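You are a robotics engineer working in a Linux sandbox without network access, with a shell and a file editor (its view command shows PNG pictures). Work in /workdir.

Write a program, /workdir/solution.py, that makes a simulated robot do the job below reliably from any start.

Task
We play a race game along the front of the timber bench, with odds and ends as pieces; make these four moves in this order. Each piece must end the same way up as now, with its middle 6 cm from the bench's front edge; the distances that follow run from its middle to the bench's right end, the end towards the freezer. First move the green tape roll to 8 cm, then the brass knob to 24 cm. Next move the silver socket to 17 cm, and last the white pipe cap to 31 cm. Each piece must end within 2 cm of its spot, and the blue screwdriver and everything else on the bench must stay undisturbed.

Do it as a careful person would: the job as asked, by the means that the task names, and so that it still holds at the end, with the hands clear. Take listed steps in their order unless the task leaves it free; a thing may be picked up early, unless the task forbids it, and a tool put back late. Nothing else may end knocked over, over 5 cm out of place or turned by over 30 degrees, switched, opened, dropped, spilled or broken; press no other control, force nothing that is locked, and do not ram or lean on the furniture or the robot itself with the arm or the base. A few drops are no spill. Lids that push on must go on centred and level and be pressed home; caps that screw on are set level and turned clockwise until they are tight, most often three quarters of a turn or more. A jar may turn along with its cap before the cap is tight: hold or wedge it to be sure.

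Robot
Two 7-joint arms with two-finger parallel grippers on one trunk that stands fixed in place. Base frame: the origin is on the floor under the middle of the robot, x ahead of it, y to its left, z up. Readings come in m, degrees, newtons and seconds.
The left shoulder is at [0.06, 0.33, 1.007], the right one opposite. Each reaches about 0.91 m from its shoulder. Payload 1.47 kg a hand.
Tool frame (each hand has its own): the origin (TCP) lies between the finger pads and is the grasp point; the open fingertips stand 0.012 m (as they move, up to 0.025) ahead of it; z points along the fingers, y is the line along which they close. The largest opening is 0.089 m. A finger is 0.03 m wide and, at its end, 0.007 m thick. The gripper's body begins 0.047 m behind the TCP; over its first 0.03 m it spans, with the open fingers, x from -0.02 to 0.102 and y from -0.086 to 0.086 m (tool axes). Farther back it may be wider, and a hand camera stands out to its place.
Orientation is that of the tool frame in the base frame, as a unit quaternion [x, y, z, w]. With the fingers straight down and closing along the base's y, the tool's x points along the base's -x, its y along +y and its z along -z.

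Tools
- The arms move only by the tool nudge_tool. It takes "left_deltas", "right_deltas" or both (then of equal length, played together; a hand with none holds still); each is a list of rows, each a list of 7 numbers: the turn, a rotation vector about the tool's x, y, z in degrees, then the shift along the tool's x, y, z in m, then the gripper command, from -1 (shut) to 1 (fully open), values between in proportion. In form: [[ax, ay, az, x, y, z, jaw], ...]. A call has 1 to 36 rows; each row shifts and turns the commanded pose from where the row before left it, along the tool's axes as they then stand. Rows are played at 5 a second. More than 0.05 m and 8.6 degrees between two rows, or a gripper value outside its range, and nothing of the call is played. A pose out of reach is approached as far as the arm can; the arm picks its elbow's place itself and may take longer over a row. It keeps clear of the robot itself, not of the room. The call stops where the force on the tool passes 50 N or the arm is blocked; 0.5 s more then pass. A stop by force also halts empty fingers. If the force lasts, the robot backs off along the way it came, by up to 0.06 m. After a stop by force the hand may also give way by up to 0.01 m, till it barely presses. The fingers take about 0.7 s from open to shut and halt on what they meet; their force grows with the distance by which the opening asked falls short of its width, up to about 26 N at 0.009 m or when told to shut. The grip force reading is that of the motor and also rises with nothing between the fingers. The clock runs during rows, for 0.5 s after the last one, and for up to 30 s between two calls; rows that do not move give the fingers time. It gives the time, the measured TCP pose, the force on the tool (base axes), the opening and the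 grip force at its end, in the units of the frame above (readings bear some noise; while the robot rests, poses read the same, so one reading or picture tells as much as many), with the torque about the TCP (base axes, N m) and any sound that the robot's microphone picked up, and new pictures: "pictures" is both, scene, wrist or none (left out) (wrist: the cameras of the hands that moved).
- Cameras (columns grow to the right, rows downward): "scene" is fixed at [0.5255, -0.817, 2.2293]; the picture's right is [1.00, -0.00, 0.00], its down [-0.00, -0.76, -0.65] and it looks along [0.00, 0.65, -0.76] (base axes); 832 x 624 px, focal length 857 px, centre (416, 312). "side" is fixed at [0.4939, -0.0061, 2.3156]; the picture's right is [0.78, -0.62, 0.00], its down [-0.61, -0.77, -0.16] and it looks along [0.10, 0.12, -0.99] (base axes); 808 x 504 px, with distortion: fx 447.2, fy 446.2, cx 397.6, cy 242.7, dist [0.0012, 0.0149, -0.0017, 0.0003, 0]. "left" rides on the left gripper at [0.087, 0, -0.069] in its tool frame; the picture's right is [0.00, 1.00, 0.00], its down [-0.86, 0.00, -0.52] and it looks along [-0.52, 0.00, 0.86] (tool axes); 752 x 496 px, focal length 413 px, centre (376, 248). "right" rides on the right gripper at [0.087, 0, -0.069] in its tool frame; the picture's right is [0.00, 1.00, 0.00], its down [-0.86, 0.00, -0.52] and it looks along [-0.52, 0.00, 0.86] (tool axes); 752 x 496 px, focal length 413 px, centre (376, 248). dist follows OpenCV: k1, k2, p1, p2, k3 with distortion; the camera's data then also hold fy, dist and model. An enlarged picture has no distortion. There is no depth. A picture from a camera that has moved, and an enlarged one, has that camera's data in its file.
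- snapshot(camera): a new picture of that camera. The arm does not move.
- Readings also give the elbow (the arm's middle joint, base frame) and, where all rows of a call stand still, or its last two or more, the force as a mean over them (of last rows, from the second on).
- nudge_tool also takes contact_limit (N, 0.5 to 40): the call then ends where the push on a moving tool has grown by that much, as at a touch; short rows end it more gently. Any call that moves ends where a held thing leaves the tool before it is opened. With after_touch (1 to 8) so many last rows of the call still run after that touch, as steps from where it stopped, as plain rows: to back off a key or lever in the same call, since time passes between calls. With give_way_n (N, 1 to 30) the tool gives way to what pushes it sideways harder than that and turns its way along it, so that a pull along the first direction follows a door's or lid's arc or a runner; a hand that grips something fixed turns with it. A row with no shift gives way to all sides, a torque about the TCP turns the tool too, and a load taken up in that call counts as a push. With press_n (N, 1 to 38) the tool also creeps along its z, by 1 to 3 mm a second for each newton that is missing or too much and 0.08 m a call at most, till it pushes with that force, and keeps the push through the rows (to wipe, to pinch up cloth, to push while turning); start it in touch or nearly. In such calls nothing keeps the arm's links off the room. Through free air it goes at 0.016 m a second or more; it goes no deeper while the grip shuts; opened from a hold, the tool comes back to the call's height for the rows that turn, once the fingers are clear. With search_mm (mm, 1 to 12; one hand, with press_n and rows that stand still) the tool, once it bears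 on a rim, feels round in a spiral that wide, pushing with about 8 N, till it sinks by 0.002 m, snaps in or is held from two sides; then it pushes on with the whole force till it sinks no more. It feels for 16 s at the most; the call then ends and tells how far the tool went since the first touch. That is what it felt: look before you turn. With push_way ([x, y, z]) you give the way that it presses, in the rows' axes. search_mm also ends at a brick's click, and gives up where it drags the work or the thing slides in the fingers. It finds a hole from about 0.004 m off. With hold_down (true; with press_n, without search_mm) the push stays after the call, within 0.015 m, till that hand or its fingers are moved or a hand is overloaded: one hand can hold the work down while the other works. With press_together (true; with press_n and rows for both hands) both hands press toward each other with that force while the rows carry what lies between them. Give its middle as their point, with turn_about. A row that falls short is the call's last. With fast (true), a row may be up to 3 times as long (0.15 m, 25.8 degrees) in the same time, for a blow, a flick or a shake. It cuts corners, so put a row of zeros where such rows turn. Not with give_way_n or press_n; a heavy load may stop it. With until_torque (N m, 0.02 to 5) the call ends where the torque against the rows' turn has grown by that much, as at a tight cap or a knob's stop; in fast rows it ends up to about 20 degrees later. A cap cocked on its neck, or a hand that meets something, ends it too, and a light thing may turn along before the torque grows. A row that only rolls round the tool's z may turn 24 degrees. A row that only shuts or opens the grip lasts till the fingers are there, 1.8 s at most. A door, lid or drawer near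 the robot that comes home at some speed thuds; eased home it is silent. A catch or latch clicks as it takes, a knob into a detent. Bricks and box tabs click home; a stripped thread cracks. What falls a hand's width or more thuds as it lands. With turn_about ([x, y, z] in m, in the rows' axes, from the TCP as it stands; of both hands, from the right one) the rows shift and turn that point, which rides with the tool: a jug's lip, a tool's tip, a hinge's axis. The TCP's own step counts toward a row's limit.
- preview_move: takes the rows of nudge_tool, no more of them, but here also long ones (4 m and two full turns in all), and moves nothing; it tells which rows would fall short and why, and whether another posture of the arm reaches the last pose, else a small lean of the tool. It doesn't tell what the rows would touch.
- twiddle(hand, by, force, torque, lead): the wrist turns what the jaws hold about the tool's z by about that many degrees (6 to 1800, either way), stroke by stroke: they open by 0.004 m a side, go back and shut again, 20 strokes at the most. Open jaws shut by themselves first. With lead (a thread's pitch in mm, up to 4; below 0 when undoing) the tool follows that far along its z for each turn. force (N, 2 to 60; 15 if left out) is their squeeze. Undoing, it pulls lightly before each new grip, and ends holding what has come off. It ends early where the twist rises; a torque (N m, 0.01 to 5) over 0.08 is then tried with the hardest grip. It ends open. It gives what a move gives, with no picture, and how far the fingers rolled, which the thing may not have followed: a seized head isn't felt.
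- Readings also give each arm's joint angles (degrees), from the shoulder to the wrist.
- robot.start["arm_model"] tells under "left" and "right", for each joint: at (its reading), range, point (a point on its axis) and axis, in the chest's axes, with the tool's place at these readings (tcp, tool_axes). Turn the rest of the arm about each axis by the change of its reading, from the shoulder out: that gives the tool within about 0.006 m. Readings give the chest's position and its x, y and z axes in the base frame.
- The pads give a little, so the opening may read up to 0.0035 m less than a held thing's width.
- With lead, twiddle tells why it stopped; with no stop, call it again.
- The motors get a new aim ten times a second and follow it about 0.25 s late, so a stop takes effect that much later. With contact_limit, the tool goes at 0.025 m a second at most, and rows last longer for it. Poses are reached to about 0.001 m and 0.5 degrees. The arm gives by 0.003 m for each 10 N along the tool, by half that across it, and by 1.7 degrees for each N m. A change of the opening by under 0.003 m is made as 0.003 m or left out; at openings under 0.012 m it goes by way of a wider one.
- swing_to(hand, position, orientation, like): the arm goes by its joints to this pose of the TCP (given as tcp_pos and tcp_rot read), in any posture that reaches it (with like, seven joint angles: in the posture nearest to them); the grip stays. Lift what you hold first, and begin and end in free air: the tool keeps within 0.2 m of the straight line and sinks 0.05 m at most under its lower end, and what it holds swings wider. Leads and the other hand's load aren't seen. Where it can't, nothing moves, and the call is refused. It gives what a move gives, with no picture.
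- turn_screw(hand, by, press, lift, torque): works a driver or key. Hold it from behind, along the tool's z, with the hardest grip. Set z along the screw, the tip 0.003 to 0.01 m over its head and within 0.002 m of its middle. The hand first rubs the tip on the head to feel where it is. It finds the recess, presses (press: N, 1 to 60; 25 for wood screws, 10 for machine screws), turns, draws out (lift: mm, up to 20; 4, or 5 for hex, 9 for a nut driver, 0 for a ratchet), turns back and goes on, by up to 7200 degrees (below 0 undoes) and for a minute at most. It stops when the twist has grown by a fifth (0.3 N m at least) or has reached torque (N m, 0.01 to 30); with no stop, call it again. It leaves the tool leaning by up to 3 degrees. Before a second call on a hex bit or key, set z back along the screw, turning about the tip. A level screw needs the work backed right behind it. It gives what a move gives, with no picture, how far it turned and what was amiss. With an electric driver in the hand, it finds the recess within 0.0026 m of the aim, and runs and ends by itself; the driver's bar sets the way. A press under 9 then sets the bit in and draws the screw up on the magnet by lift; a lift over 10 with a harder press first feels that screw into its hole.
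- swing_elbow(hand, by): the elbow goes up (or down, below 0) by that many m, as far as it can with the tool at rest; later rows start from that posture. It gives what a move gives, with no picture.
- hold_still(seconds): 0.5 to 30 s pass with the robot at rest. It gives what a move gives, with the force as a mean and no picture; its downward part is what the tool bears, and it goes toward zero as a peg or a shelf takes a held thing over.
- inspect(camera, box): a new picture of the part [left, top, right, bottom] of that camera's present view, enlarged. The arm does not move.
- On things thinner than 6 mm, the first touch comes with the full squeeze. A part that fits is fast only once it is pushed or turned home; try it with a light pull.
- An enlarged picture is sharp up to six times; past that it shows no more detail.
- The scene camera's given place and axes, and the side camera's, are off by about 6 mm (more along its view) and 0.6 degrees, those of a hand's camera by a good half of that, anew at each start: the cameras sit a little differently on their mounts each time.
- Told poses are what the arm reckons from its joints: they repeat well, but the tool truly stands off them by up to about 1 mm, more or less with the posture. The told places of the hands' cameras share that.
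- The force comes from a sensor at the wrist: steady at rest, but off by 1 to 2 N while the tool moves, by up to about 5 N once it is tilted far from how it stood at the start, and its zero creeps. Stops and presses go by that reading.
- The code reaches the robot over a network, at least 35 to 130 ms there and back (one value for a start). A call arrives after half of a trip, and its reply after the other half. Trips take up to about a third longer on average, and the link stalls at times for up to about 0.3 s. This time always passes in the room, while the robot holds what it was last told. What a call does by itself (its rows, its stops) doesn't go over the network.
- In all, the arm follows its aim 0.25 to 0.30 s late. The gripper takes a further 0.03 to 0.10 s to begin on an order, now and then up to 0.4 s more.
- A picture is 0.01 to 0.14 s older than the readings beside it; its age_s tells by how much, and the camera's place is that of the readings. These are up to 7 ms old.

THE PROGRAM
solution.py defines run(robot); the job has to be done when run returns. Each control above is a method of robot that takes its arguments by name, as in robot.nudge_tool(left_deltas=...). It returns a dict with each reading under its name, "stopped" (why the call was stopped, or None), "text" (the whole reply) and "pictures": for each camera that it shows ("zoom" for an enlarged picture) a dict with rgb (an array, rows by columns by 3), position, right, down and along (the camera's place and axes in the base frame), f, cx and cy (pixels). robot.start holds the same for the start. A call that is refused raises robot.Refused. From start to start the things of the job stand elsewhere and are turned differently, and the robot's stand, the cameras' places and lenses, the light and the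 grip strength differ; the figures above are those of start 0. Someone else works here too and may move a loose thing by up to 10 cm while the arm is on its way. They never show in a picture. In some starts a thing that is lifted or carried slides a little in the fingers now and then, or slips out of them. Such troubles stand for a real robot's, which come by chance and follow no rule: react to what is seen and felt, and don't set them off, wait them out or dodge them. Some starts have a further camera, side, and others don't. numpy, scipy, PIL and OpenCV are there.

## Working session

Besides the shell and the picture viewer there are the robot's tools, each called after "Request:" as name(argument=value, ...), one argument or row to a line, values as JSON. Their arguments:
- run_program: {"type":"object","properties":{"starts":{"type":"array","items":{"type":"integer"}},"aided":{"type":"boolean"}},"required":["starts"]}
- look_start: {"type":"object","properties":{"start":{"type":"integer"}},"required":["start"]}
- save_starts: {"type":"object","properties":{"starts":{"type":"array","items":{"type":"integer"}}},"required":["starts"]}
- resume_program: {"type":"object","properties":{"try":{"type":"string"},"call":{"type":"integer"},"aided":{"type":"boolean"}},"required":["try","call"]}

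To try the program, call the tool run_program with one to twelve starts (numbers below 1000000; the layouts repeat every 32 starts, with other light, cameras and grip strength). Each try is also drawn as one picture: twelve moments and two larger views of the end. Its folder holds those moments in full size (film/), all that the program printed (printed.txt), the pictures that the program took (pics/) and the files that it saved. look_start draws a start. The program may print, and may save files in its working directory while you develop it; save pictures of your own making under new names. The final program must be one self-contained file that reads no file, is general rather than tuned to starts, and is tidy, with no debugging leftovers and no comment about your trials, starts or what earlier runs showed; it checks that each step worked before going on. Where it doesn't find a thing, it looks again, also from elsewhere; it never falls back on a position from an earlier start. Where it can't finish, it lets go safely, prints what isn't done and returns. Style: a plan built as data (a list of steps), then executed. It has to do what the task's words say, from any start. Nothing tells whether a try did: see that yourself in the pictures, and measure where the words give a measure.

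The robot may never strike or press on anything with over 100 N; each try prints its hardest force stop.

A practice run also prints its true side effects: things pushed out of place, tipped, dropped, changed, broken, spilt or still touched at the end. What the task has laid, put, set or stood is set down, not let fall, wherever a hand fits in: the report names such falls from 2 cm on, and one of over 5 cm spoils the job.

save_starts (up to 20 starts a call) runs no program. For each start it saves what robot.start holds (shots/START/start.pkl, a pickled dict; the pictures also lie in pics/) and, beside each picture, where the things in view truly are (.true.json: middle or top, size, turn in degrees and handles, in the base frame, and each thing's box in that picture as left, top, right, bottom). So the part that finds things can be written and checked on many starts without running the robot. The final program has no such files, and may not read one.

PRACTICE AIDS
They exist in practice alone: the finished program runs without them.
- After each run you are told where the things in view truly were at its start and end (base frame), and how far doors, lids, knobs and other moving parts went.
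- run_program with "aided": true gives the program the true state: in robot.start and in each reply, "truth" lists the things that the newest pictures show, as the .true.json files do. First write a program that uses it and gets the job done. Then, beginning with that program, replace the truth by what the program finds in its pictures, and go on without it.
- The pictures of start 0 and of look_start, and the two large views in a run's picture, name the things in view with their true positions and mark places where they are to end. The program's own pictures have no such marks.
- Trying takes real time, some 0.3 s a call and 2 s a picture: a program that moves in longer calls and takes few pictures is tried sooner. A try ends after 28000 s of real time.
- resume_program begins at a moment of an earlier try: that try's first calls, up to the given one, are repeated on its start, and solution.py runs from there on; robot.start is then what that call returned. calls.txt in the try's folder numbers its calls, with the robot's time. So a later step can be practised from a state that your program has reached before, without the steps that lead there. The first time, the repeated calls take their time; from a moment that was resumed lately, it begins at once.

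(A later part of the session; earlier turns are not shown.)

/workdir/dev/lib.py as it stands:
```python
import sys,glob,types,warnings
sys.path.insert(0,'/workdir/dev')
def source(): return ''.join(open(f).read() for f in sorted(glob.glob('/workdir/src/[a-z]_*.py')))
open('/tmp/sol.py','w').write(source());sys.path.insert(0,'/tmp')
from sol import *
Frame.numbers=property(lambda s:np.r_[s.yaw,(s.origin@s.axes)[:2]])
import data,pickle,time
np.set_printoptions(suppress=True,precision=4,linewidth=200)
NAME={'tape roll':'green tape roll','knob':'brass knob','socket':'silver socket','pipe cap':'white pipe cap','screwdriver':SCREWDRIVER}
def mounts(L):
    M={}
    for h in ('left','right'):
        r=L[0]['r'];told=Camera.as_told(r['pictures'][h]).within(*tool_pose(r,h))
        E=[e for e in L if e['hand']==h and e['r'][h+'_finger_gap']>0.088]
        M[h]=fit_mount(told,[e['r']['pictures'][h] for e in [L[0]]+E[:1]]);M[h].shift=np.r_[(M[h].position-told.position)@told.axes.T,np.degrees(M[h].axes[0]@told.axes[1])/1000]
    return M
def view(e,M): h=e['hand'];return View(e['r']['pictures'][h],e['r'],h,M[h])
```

Request:
run_program(
  starts=[1018,1022,1030],
  aided=true,
)

```text
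start 1018: the program ran to its end; ended at 158 s after 73 calls; force stops 0; side effects: none; picture: runs/022_start1018/film.png
truly, at the start (base frame, m): tape roll middle [0.504, 0.422, 1.08], turned 138.0 degrees; cabinet knob middle [0.401, 0.47, 1.083], turned -172.0 degrees; socket middle [0.309, 0.535, 1.085], turned 54.0 degrees; pipe cap middle [0.426, 0.552, 1.081], turned -88.0 degrees; screwdriver middle [0.218, 0.633, 1.085], turned 128.0 degrees; hardware pack middle [0.12, 0.898, 1.125], turned -31.0 degrees; screwdriver middle [0.042, 0.82, 1.085], turned -45.0 degrees; black chest second drawer middle [0.485, 0.641, 1.22], slid to 0.0 (shut 0.0, open 0.213); black chest third drawer middle [0.486, 0.642, 1.305], slid to 0.0 (shut 0.0, open 0.213); black chest bottom drawer middle [0.484, 0.64, 1.126], slid to 0.0 (shut 0.0, open 0.213); black chest fourth drawer middle [0.489, 0.645, 1.377], slid to 0.0 (shut 0.0, open 0.213); black chest top drawer middle [0.489, 0.645, 1.436], slid to 0.0 (shut 0.0, open 0.213); work glove middle [0.443, 0.825, 1.496], turned -45.0 degrees; work glove middle [0.443, 0.827, 1.523], turned -42.0 degrees
truly, at the end (base frame, m): tape roll middle [0.635, 0.269, 1.08], turned 139.0 degrees; cabinet knob middle [0.523, 0.383, 1.083], turned -178.0 degrees; socket middle [0.577, 0.338, 1.085], turned 30.0 degrees; pipe cap middle [0.474, 0.433, 1.081], turned -88.0 degrees; screwdriver middle [0.218, 0.633, 1.085], turned 128.0 degrees; black chest second drawer middle [0.485, 0.641, 1.22], slid to 0.0 (shut 0.0, open 0.213); black chest third drawer middle [0.486, 0.642, 1.305], slid to 0.0 (shut 0.0, open 0.213); black chest bottom drawer middle [0.484, 0.64, 1.126], slid to 0.0 (shut 0.0,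 open 0.213); black chest fourth drawer middle [0.489, 0.645, 1.377], slid to 0.0 (shut 0.0, open 0.213); black chest top drawer middle [0.489, 0.645, 1.436], slid to 0.0 (shut 0.0, open 0.213)
truly, parts that move: black chest second drawer slides from 0 (shut) to 213 (open) mm: 0 at the start, 0 to 0 on the way, 0 at the end; black chest third drawer slides from 0 (shut) to 213 (open) mm: 0 at the start, 0 to 0 on the way, 0 at the end; black chest bottom drawer slides from 0 (shut) to 213 (open) mm: 0 at the start, 0 to 0 on the way, 0 at the end; black chest fourth drawer slides from 0 (shut) to 213 (open) mm: 0 at the start, 0 to 0 on the way, 0 at the end; black chest top drawer slides from 0 (shut) to 213 (open) mm: 0 at the start, 0 to 0 on the way, 0 at the end
All four pieces stand on their spots.
calls 73 clock 158.3 cpu 28 stops 2 awk 0 frame 45.04 [ 0.5787 -0.339 ]

start 1022: the program ran to its end; ended at 68 s after 25 calls; force stops 0; side effects: none; picture: runs/022_start1022/film.png
truly, at the start (base frame, m): tape roll middle [0.689, -0.081, 1.08], turned 0.0 degrees; cabinet knob middle [0.614, 0.018, 1.083], turned -19.0 degrees; socket middle [0.614, -0.091, 1.085], turned 69.0 degrees; pipe cap middle [0.657, 0.079, 1.081], turned 83.0 degrees; screwdriver middle [0.644, 0.269, 1.085], turned -126.0 degrees
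truly, at the end (base frame, m): tape roll middle [0.639, -0.312, 1.08], turned -10.0 degrees; cabinet knob middle [0.614, 0.018, 1.083], turned -19.0 degrees; socket middle [0.643, -0.142, 1.085], turned 69.0 degrees; pipe cap middle [0.657, 0.079, 1.081], turned 83.0 degrees; screwdriver middle [0.644, 0.269, 1.085], turned -126.0 degrees; screwdriver middle [0.61, 0.5, 1.085], turned -90.0 degrees
truly, parts that move: black chest second drawer slides from 0 (shut) to 213 (open) mm: 0 at the start, 0 to 0 on the way, 0 at the end; black chest third drawer slides from 0 (shut) to 213 (open) mm: 0 at the start, 0 to 0 on the way, 0 at the end; black chest bottom drawer slides from 0 (shut) to 213 (open) mm: 0 at the start, 0 to 0 on the way, 0 at the end; black chest fourth drawer slides from 0 (shut) to 213 (open) mm: 0 at the start, 0 to 0 on the way, 0 at the end; black chest top drawer slides from 0 (shut) to 213 (open) mm: 0 at the start, 0 to 0 on the way, 0 at the end
Could not move the brass knob to 24 cm: the hand has no room to take the brass knob or to set it down
Not done: move the brass knob to 24 cm; move the silver socket to 17 cm; move the white pipe cap to 31 cm; check that every piece stands on its spot
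calls 25 clock 67.6 cpu 19 stops 0 awk 0 frame -0.1 [ 0.5796 -0.3898]

start 1030: the program ran to its end; ended at 179 s after 83 calls; force stops 0; side effects: none; picture: runs/022_start1030/film.png
truly, at the start (base frame, m): tape roll middle [0.686, -0.155, 1.08], turned 2.0 degrees; cabinet knob middle [0.692, -0.073, 1.083], turned -118.0 degrees; socket middle [0.677, 0.041, 1.085], turned -146.0 degrees; pipe cap middle [0.609, 0.177, 1.081], turned 154.0 degrees; screwdriver middle [0.689, 0.317, 1.085], turned 101.0 degrees
truly, at the end (base frame, m): tape roll middle [0.641, -0.31, 1.08], turned -3.0 degrees; cabinet knob middle [0.641, -0.149, 1.083], turned -127.0 degrees; socket middle [0.642, -0.219, 1.085], turned -169.0 degrees; pipe cap middle [0.639, -0.081, 1.081], turned 141.0 degrees; screwdriver middle [0.689, 0.317, 1.085], turned 101.0 degrees; screwdriver middle [0.61, 0.5, 1.085], turned -90.0 degrees
truly, parts that move: black chest second drawer slides from 0 (shut) to 213 (open) mm: 0 at the start, 0 to 0 on the way, 0 at the end; black chest third drawer slides from 0 (shut) to 213 (open) mm: 0 at the start, 0 to 0 on the way, 0 at the end; black chest bottom drawer slides from 0 (shut) to 213 (open) mm: -0 at the start, -0 to -0 on the way, -0 at the end; black chest fourth drawer slides from 0 (shut) to 213 (open) mm: 0 at the start, 0 to 0 on the way, 0 at the end; black chest top drawer slides from 0 (shut) to 213 (open) mm: 0 at the start, 0 to 0 on the way, 0 at the end
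All four pieces stand on their spots.
calls 83 clock 178.9 cpu 30 stops 1 awk 1 frame -0.21 [ 0.5805 -0.3872]
```

```bash
cd /workdir && cut -c1-230 runs/022_start1022/dev.txt | tail -42; echo ======; grep -v "^      see" runs/022_start1030/dev.txt | cut -c1-200 | sed -n '25,85p'
```

```text
9 19s l nudge survey/view_of/bring/travel 10 [ 0.0011  0.6347  0.1499 15.      5.    ]  gap 0.0888 F [ 0.2 -0.7 -0.5] j [  24    4  -14   75   -3   87 -164]
10 snap left survey/view_of/picture
   BENCH 0.11 [ 0.5785 -0.392 ] (np.float64(0.6300246668127836),)
   BENCH 0.02 [ 0.5793 -0.3906] (np.float64(0.5980111788611329),)
   BENCH -0.16 [ 0.5797 -0.3925] (np.float64(0.5631095509286824),)
   BENCH -0.35 [ 0.5785 -0.3148] (np.float64(0.6482551489859947),)
   STRAIGHT -0.1 [ 0.5796 -0.3898]
      see green tape roll [0.1094 0.3099] q0.69 err [-0.1 -0.1] 
      see silver socket [0.0338 0.3001] q0.93 err [-0.7  0.2] 
      see green tape roll [0.1092 0.3082] q0.68 err [-0.3 -1.9] 
      see brass knob [0.0342 0.4084] q0.96 err [-0.2 -0.5] 
      see silver socket [0.0339 0.299 ] q0.89 err [-0.7 -0.9] 
      see white pipe cap [0.0766 0.469 ] q0.99 err [-0.7 -1. ] 
      see white pipe cap [0.076  0.4682] q0.94 err [-1.3 -1.8] 
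      see driver [ 0.094  0.701 -2.177] q0.99 err [ 0.6 -0.4] 
   TRIP green tape roll right c0.7 [0.109 0.308] [0.06 0.08] [ 0.109  0.308  0.023 35.     0.   ] [  0.059   0.08    0.023  35.    -10.   ]
11 25s l nudge move/view_of/bring/park/travel 12 [-0.2803  0.7504  0.1814 10.     40.2   ]  gap 0.0888 F [-0.3 -0.5 -0.3] j [  20  -40   -8  103  -14  110 -132]
12 28s r nudge move/view_of/bring/travel 13 [-0.0001  0.1951  0.1502 14.9     0.3   ]  gap 0.0888 F [-0.6 -0.2  0.1] j [  72   12  -66   72    9   88 -172]
13 snap right move/view_of/picture
      see green tape roll [0.1096 0.3094] q0.71 err [ 0.  -0.6] 
      see silver socket [0.0338 0.2997] q0.92 err [-0.8 -0.2] 
   TRIP green tape roll right c0.8 [0.11  0.309] [0.06 0.08] [ 0.109  0.309  0.023 35.     0.   ] [  0.059   0.08    0.023  35.    -10.   ]
14 32s r nudge move/settle/attempt/hover/bring/travel 8 [ 0.0776  0.3098  0.0691 34.9    -0.1   ]  gap 0.0888 F [-0.9  0.3 -0.4] j [  79   18  -62   90    4   48 -158]
      TRUTH silver socket [0.035 0.3   0.015] -> [0.064 0.249 0.015] tilt 0
15 snap right move/settle/attempt/picture
      see green tape roll [0.1096 0.3103] q0.79 err [0.  0.2] 
      see silver socket [0.0632 0.249 ] q0.98 err [-0.4  0. ] 
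16 34s r nudge move/settle/attempt/hover/bring/travel 2 [ 0.085   0.3107  0.0676 30.     -0.1   ]  gap 0.0888 F [-0.5 -0.2 -0.3] j [  70   23  -57   81   10   57 -163]
17 37s r nudge move/settle/attempt/take 12 [ 0.1108  0.3105  0.0221 30.      0.3   ]  gap 0.0888 F [-0.5  0.3 -0.2] j [  65   27  -53   82   14   52 -165]
18 38s r nudge move/settle/attempt/take/set_gap 1 [ 0.1106  0.3103  0.0234 30.      0.3   ]  gap 0.0799 F [-0.6  0.1  0.5] j [  65   27  -53   82   14   52 -165]
19 47s r nudge move/settle/attempt/carry 36 [ 0.0514  0.147   0.0346 30.3    -7.1   ]  gap 0.0799 F [-0.3  0.  -0.6] j [  90   -9  -74  107  -25   49 -146]
      TRUTH green tape roll [0.11 0.31 0.01] -> [0.051 0.147 0.021] tilt 1
20 50s r nudge move/settle/attempt/carry 8 [  0.0607   0.0792   0.0336  30.2    -10.    ]  gap 0.0799 F [-0.3 -0.3 -0.2] j [  87  -11  -78  107  -26   48 -150]
      TRUTH green tape roll [0.051 0.147 0.021] -> [0.06  0.079 0.02 ] tilt 1
21 51s r nudge move/settle/attempt/carry/lower 5 [  0.0613   0.0793   0.0235  30.4    -10.1   ]  gap 0.0799 F [ 0.3 -0.2  1.9] j [  88  -11  -79  109  -26   46 -150]
      TRUTH green tape roll [0.06  0.079 0.02 ] -> [0.06  0.079 0.01 ] tilt 0
22 52s r nudge move/settle/attempt/let_go/set_gap 1 [  0.0614   0.0795   0.0224  29.9    -10.    ]  gap 0.0888 F [-0.6  0.4  0.1] j [  89  -10  -80  108  -25   47 -150]
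23 54s r nudge move/settle/attempt/let_go 7 [  0.0351   0.0839   0.0681  29.9    -10.    ]  gap 0.0888 F [-0.6  0.2 -0.2] j [  78  -18  -64  106  -32   56 -146]
24 snap right move/settle/attempt/picture
      see green tape roll [0.0587 0.0797] q0.85 err [-1.3  0.8] 
25 68s r nudge clear_hands/park/travel 13 [ -0.2791   0.0317   0.1792  10.2    -39.7   ]  gap 0.0888 F [-0.7  0.6  0. ] j [  52  -45  -19  102  -26  117 -115]
END {'silver socket': [0.0632, 0.249], 'white pipe cap': [0.0766, 0.469], 'brass knob': [0.0342, 0.4084], 'blue screwdriver': [0.0936, 0.7015, -2.1773], 'green tape roll': [0.0587, 0.0797]}
======
16 34s r nudge move/settle/attempt/hover/bring/travel 3 [ 0.0867  0.2359  0.0673 24.9    -5.    ]  gap 0.0888 F [ 0.1 -0.2 -0.4] j [  41   15  -26   81   -3   63 -157]
17 37s r nudge move/settle/attempt/take 11 [ 0.1072  0.2342  0.0223 25.3    -5.    ]  gap 0.0888 F [-0.1  0.  -0.2] j [  42   18  -29   84   -1   56 -158]
18 38s r nudge move/settle/attempt/take/set_gap 1 [ 0.1073  0.2341  0.0225 25.3    -5.    ]  gap 0.0792 F [-0.5 -0.2  0.4] j [  42   18  -29   84   -1   56 -158]
19 43s r nudge move/settle/attempt/carry 18 [  0.063    0.0796   0.0341  25.1    -10.    ]  gap 0.0792 F [ 0.3  0.1 -0.9] j [  36    2  -33  102   -6   53 -164]
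      TRUTH green tape roll [0.106 0.235 0.01 ] -> [0.062 0.08  0.021] tilt 0
20 44s r nudge move/settle/attempt/carry/lower 6 [  0.0632   0.0794   0.0224  25.1    -10.    ]  gap 0.0792 F [0.4 0.1 0.9] j [  36    2  -33  103   -6   51 -163]
      TRUTH green tape roll [0.062 0.08  0.021] -> [0.063 0.08  0.01 ] tilt 0
21 45s r nudge move/settle/attempt/let_go/set_gap 1 [  0.0629   0.0796   0.022   25.1    -10.    ]  gap 0.0888 F [ 0.  -0.1 -0.2] j [  36    2  -33  103   -6   51 -163]
22 47s r nudge move/settle/attempt/let_go 6 [ 0.0431  0.0832  0.0674 25.1    -9.9   ]  gap 0.0888 F [-0.1 -0.1 -0.4] j [  36   -2  -31  100   -9   58 -162]
23 snap right move/settle/attempt/picture
   TRIP brass knob right c1.2 [0.109 0.315] [0.06 0.24] [ 0.104  0.315  0.031 35.     0.   ] [ 0.054  0.24   0.031 35.     0.   ]
24 51s r nudge move/view_of/bring/travel 10 [ 0.0001  0.2781  0.1492 20.     -0.4   ]  gap 0.0884 F [ 0.1 -0.1 -0.5] j [  43    8  -19   72   -6   82 -155]
25 snap right move/view_of/picture
   TRIP brass knob right c1.5 [0.111 0.317] [0.06 0.24] [ 0.102  0.317  0.03  40.     0.   ] [ 0.052  0.24   0.03  40.     0.   ]
26 54s r nudge move/settle/attempt/hover/bring/travel 7 [ 0.0644  0.3166  0.0753 39.5     0.1   ]  gap 0.0444 F [-0.2 -0.3 -0.2] j [  45    7  -18   96  -22   45 -141]
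27 snap right move/settle/attempt/picture
28 57s r nudge move/settle/attempt/hover/bring/travel 2 [ 0.0715  0.3168  0.0756 35.5     0.1   ]  gap 0.0444 F [ 0.3 -0.1 -0.1] j [  49   10  -24   89  -15   50 -147]
29 60s r nudge move/settle/attempt/take 12 [ 0.1031  0.3167  0.0309 34.8    -0.    ]  gap 0.0444 F [ 0.  -0.2 -0.1] j [  46   17  -23   88  -11   45 -149]
30 61s r nudge move/settle/attempt/take/set_gap 1 [ 0.1029  0.3169  0.0358 35.2     0.1   ]  gap 0.0259 F [-1.2 -0.3  5.2] j [  46   16  -23   88  -11   45 -149]
      TRUTH brass knob [0.112 0.317 0.013] -> [0.117 0.318 0.013] tilt 0
31 63s r nudge move/settle/attempt/let_go/set_gap 1 [ 0.1024  0.3174  0.0381 35.6     0.1   ]  gap 0.0444 F [ 0.2  0.1 -0.1] j [  46   16  -23   88  -11   44 -149]
      TRUTH brass knob [0.117 0.318 0.013] -> [0.121 0.318 0.013] tilt 0
32 65s r nudge move/settle/attempt/let_go 7 [ 0.0722  0.3168  0.0764 34.6     0.2   ]  gap 0.0444 F [ 0.3 -0.2  0. ] j [  48   11  -22   88  -14   51 -147]
33 snap right move/settle/attempt/picture
   TRIP brass knob right c6.0 [0.118 0.318] [0.06 0.24] [ 0.109  0.318  0.031 25.     0.   ] [ 0.051  0.24   0.031 25.     0.   ]
34 68s r nudge move/settle/attempt/hover/bring/travel 3 [ 0.0873  0.318   0.0757 25.1    -0.2   ]  gap 0.0444 F [ 0.1 -0.4  0.2] j [  42   22  -21   69   -3   67 -155]
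35 snap right move/settle/attempt/picture
36 70s r nudge move/settle/attempt/hover/bring/travel 2 [ 0.0884  0.3183  0.0755 25.1    -0.3   ]  gap 0.0444 F [ 0.  -0.2 -0.3] j [  42   22  -21   69   -3   67 -155]
37 73s r nudge move/settle/attempt/take 11 [ 0.1092  0.3175  0.0309 24.8     0.2   ]  gap 0.0444 F [ 0.1 -0.2 -0.1] j [  40   25  -20   72   -2   62 -156]
38 74s r nudge move/settle/attempt/take/set_gap 1 [ 0.1092  0.3175  0.031  24.8     0.2   ]  gap 0.03 F [ 0.1 -0.1  0.1] j [  40   25  -20   72   -2   62 -156]
39 76s r nudge move/settle/attempt/carry 14 [ 0.0977  0.3086  0.0427 25.1     0.2   ] STOP stopped in row 4 (right hand): the held thing left the tool; the commanded pose is now the measured one gap 0
      TRUTH brass knob [0.121 0.318 0.013] -> [0.115 0.309 0.014] tilt 0
40 76s r nudge move/settle/attempt/let_go/set_gap 1 [ 0.0977  0.3087  0.0426 25.1     0.3   ]  gap 0.044 F [0.2 0.1 0. ] j [  40   21  -20   75   -3   61 -156]
41 78s r nudge move/settle/attempt/let_go 6 [ 0.0768  0.309   0.0876 25.1     0.3   ]  gap 0.044 F [ 0.  -0.2 -0.5] j [  41   19  -19   71   -4   68 -156]
42 snap right move/settle/attempt/picture
   TRIP brass knob left c2.4 [0.113 0.309] [0.06 0.24] [ 0.102  0.309  0.03  45.     0.   ] [ 0.049  0.241  0.03  45.    -5.   ]
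43 84s r nudge move/settle/attempt/hover/bring/park/travel 17 [ -0.28     0.0281   0.1792  10.2    -39.8   ]  gap 0.044 F [-0.1 -0.2 -0.4] j [  35  -42  -14  104  -20  112 -124]
44 88s l nudge move/settle/attempt/hover/bring/travel 20 [ 0.0571  0.3091  0.0748 45.      0.3   ]  gap 0.0444 F [0.2 1.6 0.9] j [  33   23   13   74  -44   55 -120]
45 snap left move/settle/attempt/picture
46 94s l nudge move/settle/attempt/hover/bring/park/travel 20 [-0.2797  0.7508  0.1785  9.7    39.9   ]  gap 0.0444 F [ 0.   0.  -0.1] j [  19  -40   -9  104  -14  109 -133]
47 98s r nudge move/settle/attempt/hover/bring/travel 17 [ 0.0885  0.3096  0.0743 24.8     0.1   ]  gap 0.044 F [ 0.1 -0.1 -0.6] j [  39   21  -18   70   -4   67 -156]
48 101s r nudge move/settle/attempt/take 11 [ 0.1083  0.3096  0.0305 24.8     0.1   ]  gap 0.044 F [ 0.1 -0.6 -0.1] j [  39   24  -20   74   -2   61 -157]
49 102s r nudge move/settle/attempt/take/set_gap 1 [ 0.1082  0.3098  0.0307 25.      0.1   ]  gap 0.0311 F [-0.1 -0.1  0.1] j [  39   24  -20   74   -2   61 -157]
50 106s r nudge move/settle/attempt/carry 13 [ 0.0535  0.2396  0.0421 25.2     0.1   ]  gap 0.0311 F [-0.3 -0.2 -0.9] j [  40    6  -21   95   -7   56 -158]
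      TRUTH brass knob [0.115 0.311 0.014] -> [0.061 0.241 0.025] tilt 0
51 107s r nudge move/settle/attempt/carry/lower 6 [ 0.0537  0.2397  0.0307 25.2     0.1   ]  gap 0.0311 F [-0.4  0.   0.3] j [  40    6  -21   97   -7   54 -157]
      TRUTH brass knob [0.061 0.241 0.025] -> [0.061 0.241 0.014] tilt 0
52 108s r nudge move/settle/attempt/let_go/set_gap 1 [ 0.0536  0.2398  0.0302 25.2     0.1   ]  gap 0.044 F [-0.2  0.1 -0.3] j [  40    6  -21   97   -7   54 -157]
53 110s r nudge move/settle/attempt/let_go 6 [ 0.033   0.2396  0.0752 25.      0.1   ]  gap 0.044 F [ 0.1  0.  -0.2] j [  40    3  -20   93   -9   61 -156]
54 snap right move/settle/attempt/picture
   TRIP silver socket right c0.3 [0.095 0.43 ] [0.06 0.17] [ 0.092  0.429  0.031 30.    15.   ] [ 0.057  0.17   0.031 30.    -5.   ]
55 113s r nudge move/view_of/bring/travel 6 [-0.0011  0.2953  0.1499 20.3     4.8   ]  gap 0.0888 F [-0.5 -0.1 -0.6] j [  42    9  -16   71   -5   82 -159]
56 snap right move/view_of/picture
   TRIP silver socket right c0.3 [0.095 0.43 ] [0.06 0.17] [ 0.092  0.429  0.031 30.    15.   ] [ 0.057  0.17   0.031 30.    -5.   ]
57 116s r nudge move/settle/attempt/hover/bring/travel 8 [ 0.0673  0.4222  0.0749 29.9    15.    ]  gap 0.0455 F [-0.4 -0.3 -0.3] j [  45   23  -15   69   -4   60 -161]
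58 snap right move/settle/attempt/picture
59 119s r nudge move/settle/attempt/hover/bring/travel 2 [ 0.0665  0.4227  0.0765 30.     15.    ]  gap 0.0455 F [-0.2 -0.2 -0.3] j [  45   23  -15   69   -4   60 -161]
60 122s r nudge move/settle/attempt/take 12 [ 0.0916  0.4292  0.0308 29.9    14.8   ]  gap 0.0455 F [-0.2 -0.3 -0.2] j [  43   28  -14   70   -3   55 -161]
61 123s r nudge move/settle/attempt/take/set_gap 1 [ 0.0922  0.4284  0.031  29.9    14.8   ]  gap 0.0337 F [-0.3 -0.4  0.5] j [  43   28  -14   69   -3   55 -161]
62 131s r nudge move/settle/attempt/carry 32 [ 0.0574  0.1702  0.0424 30.     -4.5   ]  gap 0.0333 F [-0.2 -0.2 -1. ] j [  34    0  -20  104  -12   48 -156]
      TRUTH silver socket [0.096 0.43  0.015] -> [0.062 0.171 0.024] tilt 0
```

```bash
cd /workdir && grep -v "^      see" runs/022_start1018/dev.txt | cut -c1-210 | sed -n '38,90p'; cat dev/t_mover.py
```

```text
   TRIP brass knob left c0.0 [0.036 0.388] [0.06 0.24] [ 0.035  0.388  0.031 25.     0.   ] [ 0.059  0.24   0.031 25.     0.   ]
26 63s l nudge move/settle/attempt/hover/bring/travel 6 [ 0.0135  0.3885  0.0756 25.      0.    ]  gap 0.0435 F [ 0.   0.2 -0.1] j [  23  -46  -21  129  -35   80 -127]
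27 snap left move/settle/attempt/picture
28 66s l nudge move/settle/attempt/hover/bring/travel 2 [ 0.0144  0.3879  0.0758 25.      0.    ]  gap 0.0435 F [ 0.1  0.2 -0.1] j [  24  -46  -21  129  -35   80 -127]
29 69s l nudge move/settle/attempt/take 11 [ 0.0345  0.3881  0.03   25.      0.    ]  gap 0.0435 F [0.1 0.2 0. ] j [  23  -46  -25  135  -38   72 -126]
30 70s l nudge move/settle/attempt/take/set_gap 1 [ 0.0344  0.3879  0.03   24.8     0.    ]  gap 0.0316 F [ 0.1  0.2 -0.1] j [  23  -46  -25  135  -38   72 -126]
31 74s l nudge move/settle/attempt/carry 17 [ 0.059   0.2394  0.0418 25.2     0.    ]  gap 0.0313 F [ 0.   0.3 -0.5] j [  31  -19  -24  117  -30   67 -120]
      TRUTH brass knob [0.037 0.387 0.014] -> [0.062 0.24  0.025] tilt 1
32 76s l nudge move/settle/attempt/carry/lower 5 [ 0.0594  0.2393  0.0306 25.2     0.    ]  gap 0.0313 F [ 0.1  0.1 -0.4] j [  31  -19  -25  119  -30   65 -119]
      TRUTH brass knob [0.062 0.24  0.025] -> [0.062 0.24  0.014] tilt 1
33 77s l nudge move/settle/attempt/let_go/set_gap 1 [ 0.0593  0.2393  0.0307 25.2     0.    ]  gap 0.044 F [0.2 0.2 0. ] j [  31  -19  -25  118  -30   65 -119]
34 79s l nudge move/settle/attempt/let_go 6 [ 0.038   0.239   0.0759 25.2     0.    ]  gap 0.044 F [ 0.   0.3 -0.1] j [  32  -21  -21  113  -29   73 -119]
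35 snap left move/settle/attempt/picture
   TRIP silver socket left c6.6 [0.016 0.498] [0.06 0.17] [ 0.01   0.487  0.029 50.    60.   ] [ 0.047  0.17   0.029 50.     0.   ]
36 83s l nudge move/view_of/bring/travel 7 [ 0.0003  0.3346  0.1496  9.8    -0.1   ]  gap 0.0888 F [0. 0. 0.] j [  32  -27  -26   98  -20   99 -131]
37 snap left move/view_of/picture
   TRIP silver socket left c6.7 [0.017 0.498] [0.06 0.17] [ 0.01   0.487  0.029 50.    60.   ] [ 0.047  0.17   0.029 50.     0.   ]
38 88s l nudge move/settle/attempt/hover/bring/travel 14 [-0.0168  0.4403  0.0742 50.2    60.1   ]  gap 0.0464 F [-0.2 -0.1 -0.1] j [ 13 -30  -2 127 -46 106 -67]
39 snap left move/settle/attempt/picture
40 90s l nudge move/settle/attempt/hover/bring/travel 2 [-0.017   0.438   0.0745 50.2    60.1   ]  gap 0.0464 F [-0.1  0.1 -0.2] j [ 13 -30  -2 127 -46 106 -67]
41 94s l nudge move/settle/attempt/take 16 [ 0.0104  0.4851  0.0289 49.7    60.1   ]  gap 0.0464 F [-0.2 -0.1 -0.1] j [ 11 -35  -8 137 -51  97 -68]
42 96s l nudge move/settle/attempt/take/set_gap 1 [ 0.0104  0.485   0.029  49.7    60.1   ]  gap 0.034 F [-0.3  0.  -0.2] j [ 11 -35  -8 137 -51  97 -68]
43 103s l nudge move/settle/attempt/carry 36 [ 0.0917  0.2418  0.0507 49.9    14.2   ] STOP stopped in row 27 (left hand): the held thing left the tool; the commanded pose is now the measured one gap 0.0224 F [
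      TRUTH silver socket [0.018 0.498 0.015] -> [0.118 0.256 0.015] tilt 0
44 104s l nudge move/settle/attempt/let_go/set_gap 1 [ 0.0917  0.2418  0.0506 49.9    14.1   ]  gap 0.0464 F [-0.1  0.2 -0.1] j [ 20 -15 -10 122 -56  65 -90]
45 106s l nudge move/settle/attempt/let_go 8 [ 0.0393  0.2289  0.0961 50.     14.    ]  gap 0.0464 F [ 0.1  0.2 -0.2] j [ 23 -19  -4 118 -52  76 -90]
46 snap left move/settle/attempt/picture
47 110s l nudge move/settle/attempt/look_for/search/view_of/bring/travel 10 [ 0.0102  0.2419  0.1495 10.1     0.2   ]  gap 0.0883 F [-0.1  0.  -0.1] j [  26  -11  -20   88  -12   96 -130]
48 snap left move/settle/attempt/look_for/search/view_of/picture
   TRIP silver socket left c2.6 [0.117 0.257] [0.06 0.17] [ 0.109  0.257  0.03  25.     0.   ] [ 0.052  0.17   0.03  25.     0.   ]
49 113s l nudge move/settle/attempt/hover/bring/travel 7 [ 0.0879  0.2566  0.0752 24.8    -0.    ]  gap 0.0464 F [-0.1  0.2  0.1] j [  23  -16  -22  110  -25   69 -128]
50 snap left move/settle/attempt/picture
51 116s l nudge move/settle/attempt/hover/bring/travel 2 [ 0.0877  0.2566  0.0753 24.8    -0.    ]  gap 0.0464 F [0.  0.1 0. ] j [  23  -16  -22  110  -25   69 -128]
52 118s l nudge move/settle/attempt/take 11 [ 0.1098  0.2562  0.0306 25.1    -0.    ]  gap 0.0464 F [-0.1  0.2 -0.2] j [  22  -13  -24  115  -26   61 -128]
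53 119s l nudge move/settle/attempt/take/set_gap 1 [ 0.1096  0.2561  0.0306 25.1    -0.    ]  gap 0.0332 F [-0.2  0.   0.1] j [  22  -13  -24  115  -26   61 -128]
54 124s l nudge move/settle/attempt/carry 16 [ 0.0523  0.1696  0.0425 25.     -0.    ]  gap 0.0332 F [ 0.1  0.  -0.2] j [  27   -8  -17  107  -24   67 -118]
      TRUTH silver socket [0.119 0.256 0.015] -> [0.068 0.17  0.015] tilt 0
55 125s l nudge move/settle/attempt/carry/lower 6 [ 0.0525  0.1697  0.0426 25.     -0.    ] STOP stopped in row 4 (left hand): the force on the tool changed by as much as was asked; the commanded pose now lies 
56 126s l nudge move/settle/attempt/let_go/set_gap 1 [ 0.0525  0.1697  0.0425 25.     -0.    ]  gap 0.0464 F [ 0.   0.  -0.2] j [  27   -8  -17  107  -24   67 -118]
57 128s l nudge move/settle/attempt/let_go 6 [ 0.0313  0.1695  0.0869 25.2    -0.1   ]  gap 0.0464 F [ 0.   0.  -0.1] j [  28   -9  -14  102  -24   75 -118]
58 snap left move/settle/attempt/picture
   TRIP white pipe cap left c1.8 [0.111 0.428] [0.06 0.31] [ 0.103  0.428  0.03  40.     0.   ] [ 0.052  0.31   0.03  40.     0.   ]
59 132s l nudge move/view_of/bring/travel 9 [-0.0008  0.3701  0.1504  9.9     0.1   ]  gap 0.0883 F [ 0.   0.  -0.2] j [  23  -30  -22  101  -18   99 -136]
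60 snap left move/view_of/picture
   TRIP white pipe cap left c1.7 [0.111 0.428] [0.06 0.31] [ 0.103  0.428  0.03  40.     0.   ] [ 0.052  0.31   0.03  40.     0.   ]
61 136s l nudge move/settle/attempt/hover/bring/travel 9 [ 0.0657  0.4275  0.0751 39.8    -0.1   ]  gap 0.0443 F [-0.1  0.1  0.1] j [  15  -52  -23  139  -48   64 -128]
62 snap left move/settle/attempt/picture
63 138s l nudge move/settle/attempt/hover/bring/travel 2 [ 0.0723  0.4274  0.0762 35.2     0.    ]  gap 0.0443 F [ 0.   0.1 -0.1] j [  16  -48  -25  134  -44   67 -131]
64 142s l nudge move/settle/attempt/take 13 [ 0.104   0.428   0.0307 34.9     0.    ]  gap 0.0443 F [-0.1  0.1 -0.1] j [  18  -44  -32  138  -48   58 -129]
65 143s l nudge move/settle/attempt/take/set_gap 1 [ 0.1039  0.4281  0.0309 34.9     0.    ]  gap 0.0321 F [0.  0.1 0.2] j [  18  -44  -32  138  -48   58 -129]
66 147s l nudge move/settle/attempt/carry 14 [ 0.0536  0.3103  0.0423 35.2     0.1   ]  gap 0.0321 F [ 0.1  0.1 -0.2] j [  23  -34  -19  133  -43   62 -116]
      TRUTH white pipe cap [0.114 0.428 0.011] -> [0.063 0.31  0.022] tilt 0
67 149s l nudge move/settle/attempt/carry/lower 6 [ 0.0536  0.3096  0.0309 35.3     0.2   ]  gap 0.0321 F [0.3 0.2 1.1] j [  22  -34  -19  134  -43   60 -115]
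from lib import *
import truth
from multiprocessing import Pool
N={'tape':'green tape roll','knob':'brass knob','socket':'silver socket','cap':'white pipe cap'}
def fake(s):
    j=Job.__new__(Job);j.frame=Frame(*truth.bench(s));j.placed=set();j.spots={};j.awkward=[];T=truth.things(s)
    j.seen={N[n]:Sighting(T[n][:2],0.001,1) for n in N}
    a=np.radians(T['driver'][2]);j.seen[SCREWDRIVER]=Sighting(np.r_[T['driver'][:2]-0.051*np.array([np.cos(a),np.sin(a)]),a],0.001,1)
    return j
def shove(j,name,rng,gap):
    p=j.seen[name].place;r=PIECES[name].radius
    for _ in range(300):
        a=rng.uniform(0,2*np.pi);q=p+rng.uniform(0.04,0.1)*np.array([np.cos(a),np.sin(a)])
        if q[0]<r or q[1]<r or q[1]>0.78: continue
        line=np.c_[np.linspace(p,q,8)[2:],np.zeros(6)]
        if box_distance(np.r_[q,0.01],CHEST)<r+0.002: continue
        if min(l.distance(line,r).min() for l in j.lumps(name))<gap: continue
        j.seen[name]=Sighting(q,0.001,1);return q
def one(seed):
    rng=np.random.default_rng(seed);s=seed%32;j=fake(s);stage=rng.integers(5);out=[];worst=0;trips=0;what=''
    for k,(n,name) in enumerate(list(N.items())+[(None,None)]):
        if name: j.spots[name]=np.array([0.06,truth.GOAL[n]])
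        if k==stage:
            who=rng.choice(list(j.spots)) if rng.random()<0.5 or not name else name
            q=shove(j,who,rng,0.005);what=f'stage{k} {who} -> {None if q is None else q.round(3)}'
        for _ in range(8):
            d=j.due()
            if not d: break
            try: nm,g=j.next_trip(d)
            except Stuck as e: return seed,s,what,'STUCK '+str(e),{k.split()[-1]:v.place.round(3).tolist() for k,v in j.seen.items()}
            if k==stage and trips<9: carry_path(g,j.lumps(nm))
            worst=max(worst,g.cost);trips+=1;j.seen[nm]=Sighting(g.end,0.001,1)
        else: return seed,s,what,'LOOP',{k.split()[-1]:v.place.round(3).tolist() for k,v in j.seen.items()}
    return seed,s,what,'ok',round(worst),trips
if __name__=='__main__':
    with Pool(2) as P:
      R=[]
      for r in P.imap(one,range(int(sys.argv[1]),int(sys.argv[2]))):
        R.append(r)
        if r[3]!="ok" or r[4]>40: print(r,flush=True)
    print(len(R),'bad',sum(r[3]!='ok' for r in R))
```

```bash
cd /workdir && cat dev/knobtest.py | head -60; cat dev/truth.py | head -40; python - <<'E'
import cv2,numpy as np
a=cv2.imread('/workdir/runs/020_start1018/pics/044_left.png')[170:320,300:450]
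b=cv2.imread('/workdir/runs/021_start1030/pics/035_right.png')[170:320,300:450]
import glob
c=cv2.imread('/workdir/runs/020_start1018/pics/049_left.png')[120:330,0:210]
cv2.imwrite('/workdir/viz/k.png',np.hstack([cv2.resize(x,(500,500),interpolation=cv2.INTER_CUBIC) for x in (a,(b.astype(float)*1.8).clip(0,255).astype(np.uint8),(c.astype(float)*1.5).clip(0,255).astype(np.uint8))]))
E
ls viz | head -80
```

```text
def run(robot):
    np.set_printoptions(suppress=True,linewidth=200)
    j=Job.__new__(Job);j.robot=robot;j.r=robot.start;j.log=[];j.P={};j.gap={'left':FULL_GAP,'right':FULL_GAP};j.F=Frame(0,0.58,-0.34)
    j.driver=(np.array([0.041,0.589]),1.54)
    h='right';j.look(h,'x')
    j.P['knob']=np.array([0.021,0.43])
    for k,(lean,h0,d,shut) in enumerate([(30,0.0015,0.004,0.02),(25,0.0015,0.000,0.02),(40,0.0015,0.003,0.02),(45,0.0015,0.0,0.02),(30,0.004,0.004,0.02),(30,0.0015,0.009,0.02),(30,0.0015,-0.003,0.02),(35,0.001,0.003,0.0)]):
        sh=Shape(0.016,0.027,0.032,h0)
        def gp(at):
            p=grip_pose(sh,at,lean,5);back=0.009*np.cos(np.radians(2*lean));p[0]+=back-d;return p
        at=j.P['knob'].copy();g=np.array([0.06,0.24 if k%2==0 else 0.29]);a=gp(at);b=gp(g)
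        print('== variant',lean,h0,d,shut,'at',at)
        j.gap[h]=0.046;j.go(h,[j.pose(h)*[1,1,0,1,1]+[0,0,0.09,0,0],drawn_back(a,0.045)],tag='hover',rest=1)
        j.go(h,[a],step=0.005,tag='down',contact_limit=5)
        j.grip(h,shut)
        r=j.go(h,[a+[0,0,0.015,0,0]],step=0.008,tag='lift');j.look(h,'held');print([t for t in j.log[-1]['r']['truth'] if 'knob' in t['name']])
        if not r['stopped']: r=j.go(h,[b+[0,0,0.015,0,0]],step=0.02,tag='carry');j.look(h,'carried');print([t for t in j.log[-1]['r']['truth'] if 'knob' in t['name']])
        if not r['stopped']: j.go(h,[b-[0,0,0.0005,0,0]],step=0.003,tag='set',contact_limit=4)
        j.grip(h,0.046);j.go(h,[drawn_back(j.pose(h),0.045)],step=0.015,tag='back',rest=1);j.look(h,'back')
        print('off by',(j.P['knob']-g).round(4))
    pickle.dump(j.log,open('log.pkl','wb'))
import pickle,json,glob,numpy as np
C=pickle.load(open('/workdir/dev/coarse.pkl','rb'))
def bench(s):
    s%=32
    yaw,u,v=C[s]
    if s+32 in C: yaw,u,v=(np.array(C[s])+C[s+32])/2
    yaw=np.radians(round(np.degrees(yaw)/45)*45);u=round((u-0.53)/0.05)*0.05+0.53;v=round((v+0.34)/0.05)*0.05-0.34
    if s==27:u,v=0.63,-0.39
    if s==26:v=-0.34
    if s==31:v=-0.34
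    return yaw,u,v
def tob(s,p):
    yaw,u,v=bench(s);c,sn=np.cos(yaw),np.sin(yaw)
    return np.array([c*p[0]+sn*p[1]-u,-sn*p[0]+c*p[1]-v])
NAMES={'tape roll':'tape','cabinet knob':'knob','socket':'socket','pipe cap':'cap','screwdriver':'driver'}
def things(s):
    T={}
    for t in json.load(open(f'/workdir/shots/{s%32}/pics/000_scene.true.json'))['things']+[t for f in glob.glob(f'/workdir/shots/{s%32}/pics/*.true.json') for t in json.load(open(f))['things']]:
        if t['name'] in NAMES and NAMES[t['name']] not in T:
            T[NAMES[t['name']]]=np.r_[tob(s,t['centre']),t['yaw']-np.degrees(bench(s)[0])]
    return T
GOAL={'tape':0.08,'knob':0.24,'socket':0.17,'cap':0.31};RAD={'tape':0.04,'knob':0.016,'socket':0.017,'cap':0.016}
if __name__=='__main__':
    for s in range(32):
        T=things(s);b=bench(s);o=list(GOAL);w=[]
        for i,n in enumerate(o):
            for m in o[i+1:]:
                g=np.hypot(*(T[m][:2]-[0.06,GOAL[n]]))-RAD[n]-RAD[m]
                if g<0.025:w.append(f'{n} goal/{m} gap {g*1000:.0f}')
            d=np.hypot(*(T[n][:2]-[0.06,GOAL[n]]))
            if d<0.06:w.append(f'{n} is {d*1000:.0f} from goal')
        print(s,f'{np.degrees(b[0]):.0f} {b[1]:.2f} {b[2]:.2f} |',' '.join(f'{n[0]}:{t[0]:.3f},{t[1]:.3f}' for n,t in T.items()),f"{T['driver'][2]:.0f}",w)
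a.png
b.png
c.png
ends.png
ends020.png
ends021.png
k.png
paths.png
s.png
s1.png
s12.png
s2.png
sc0.png
sc1.png
sc2.png
t1022.png
```

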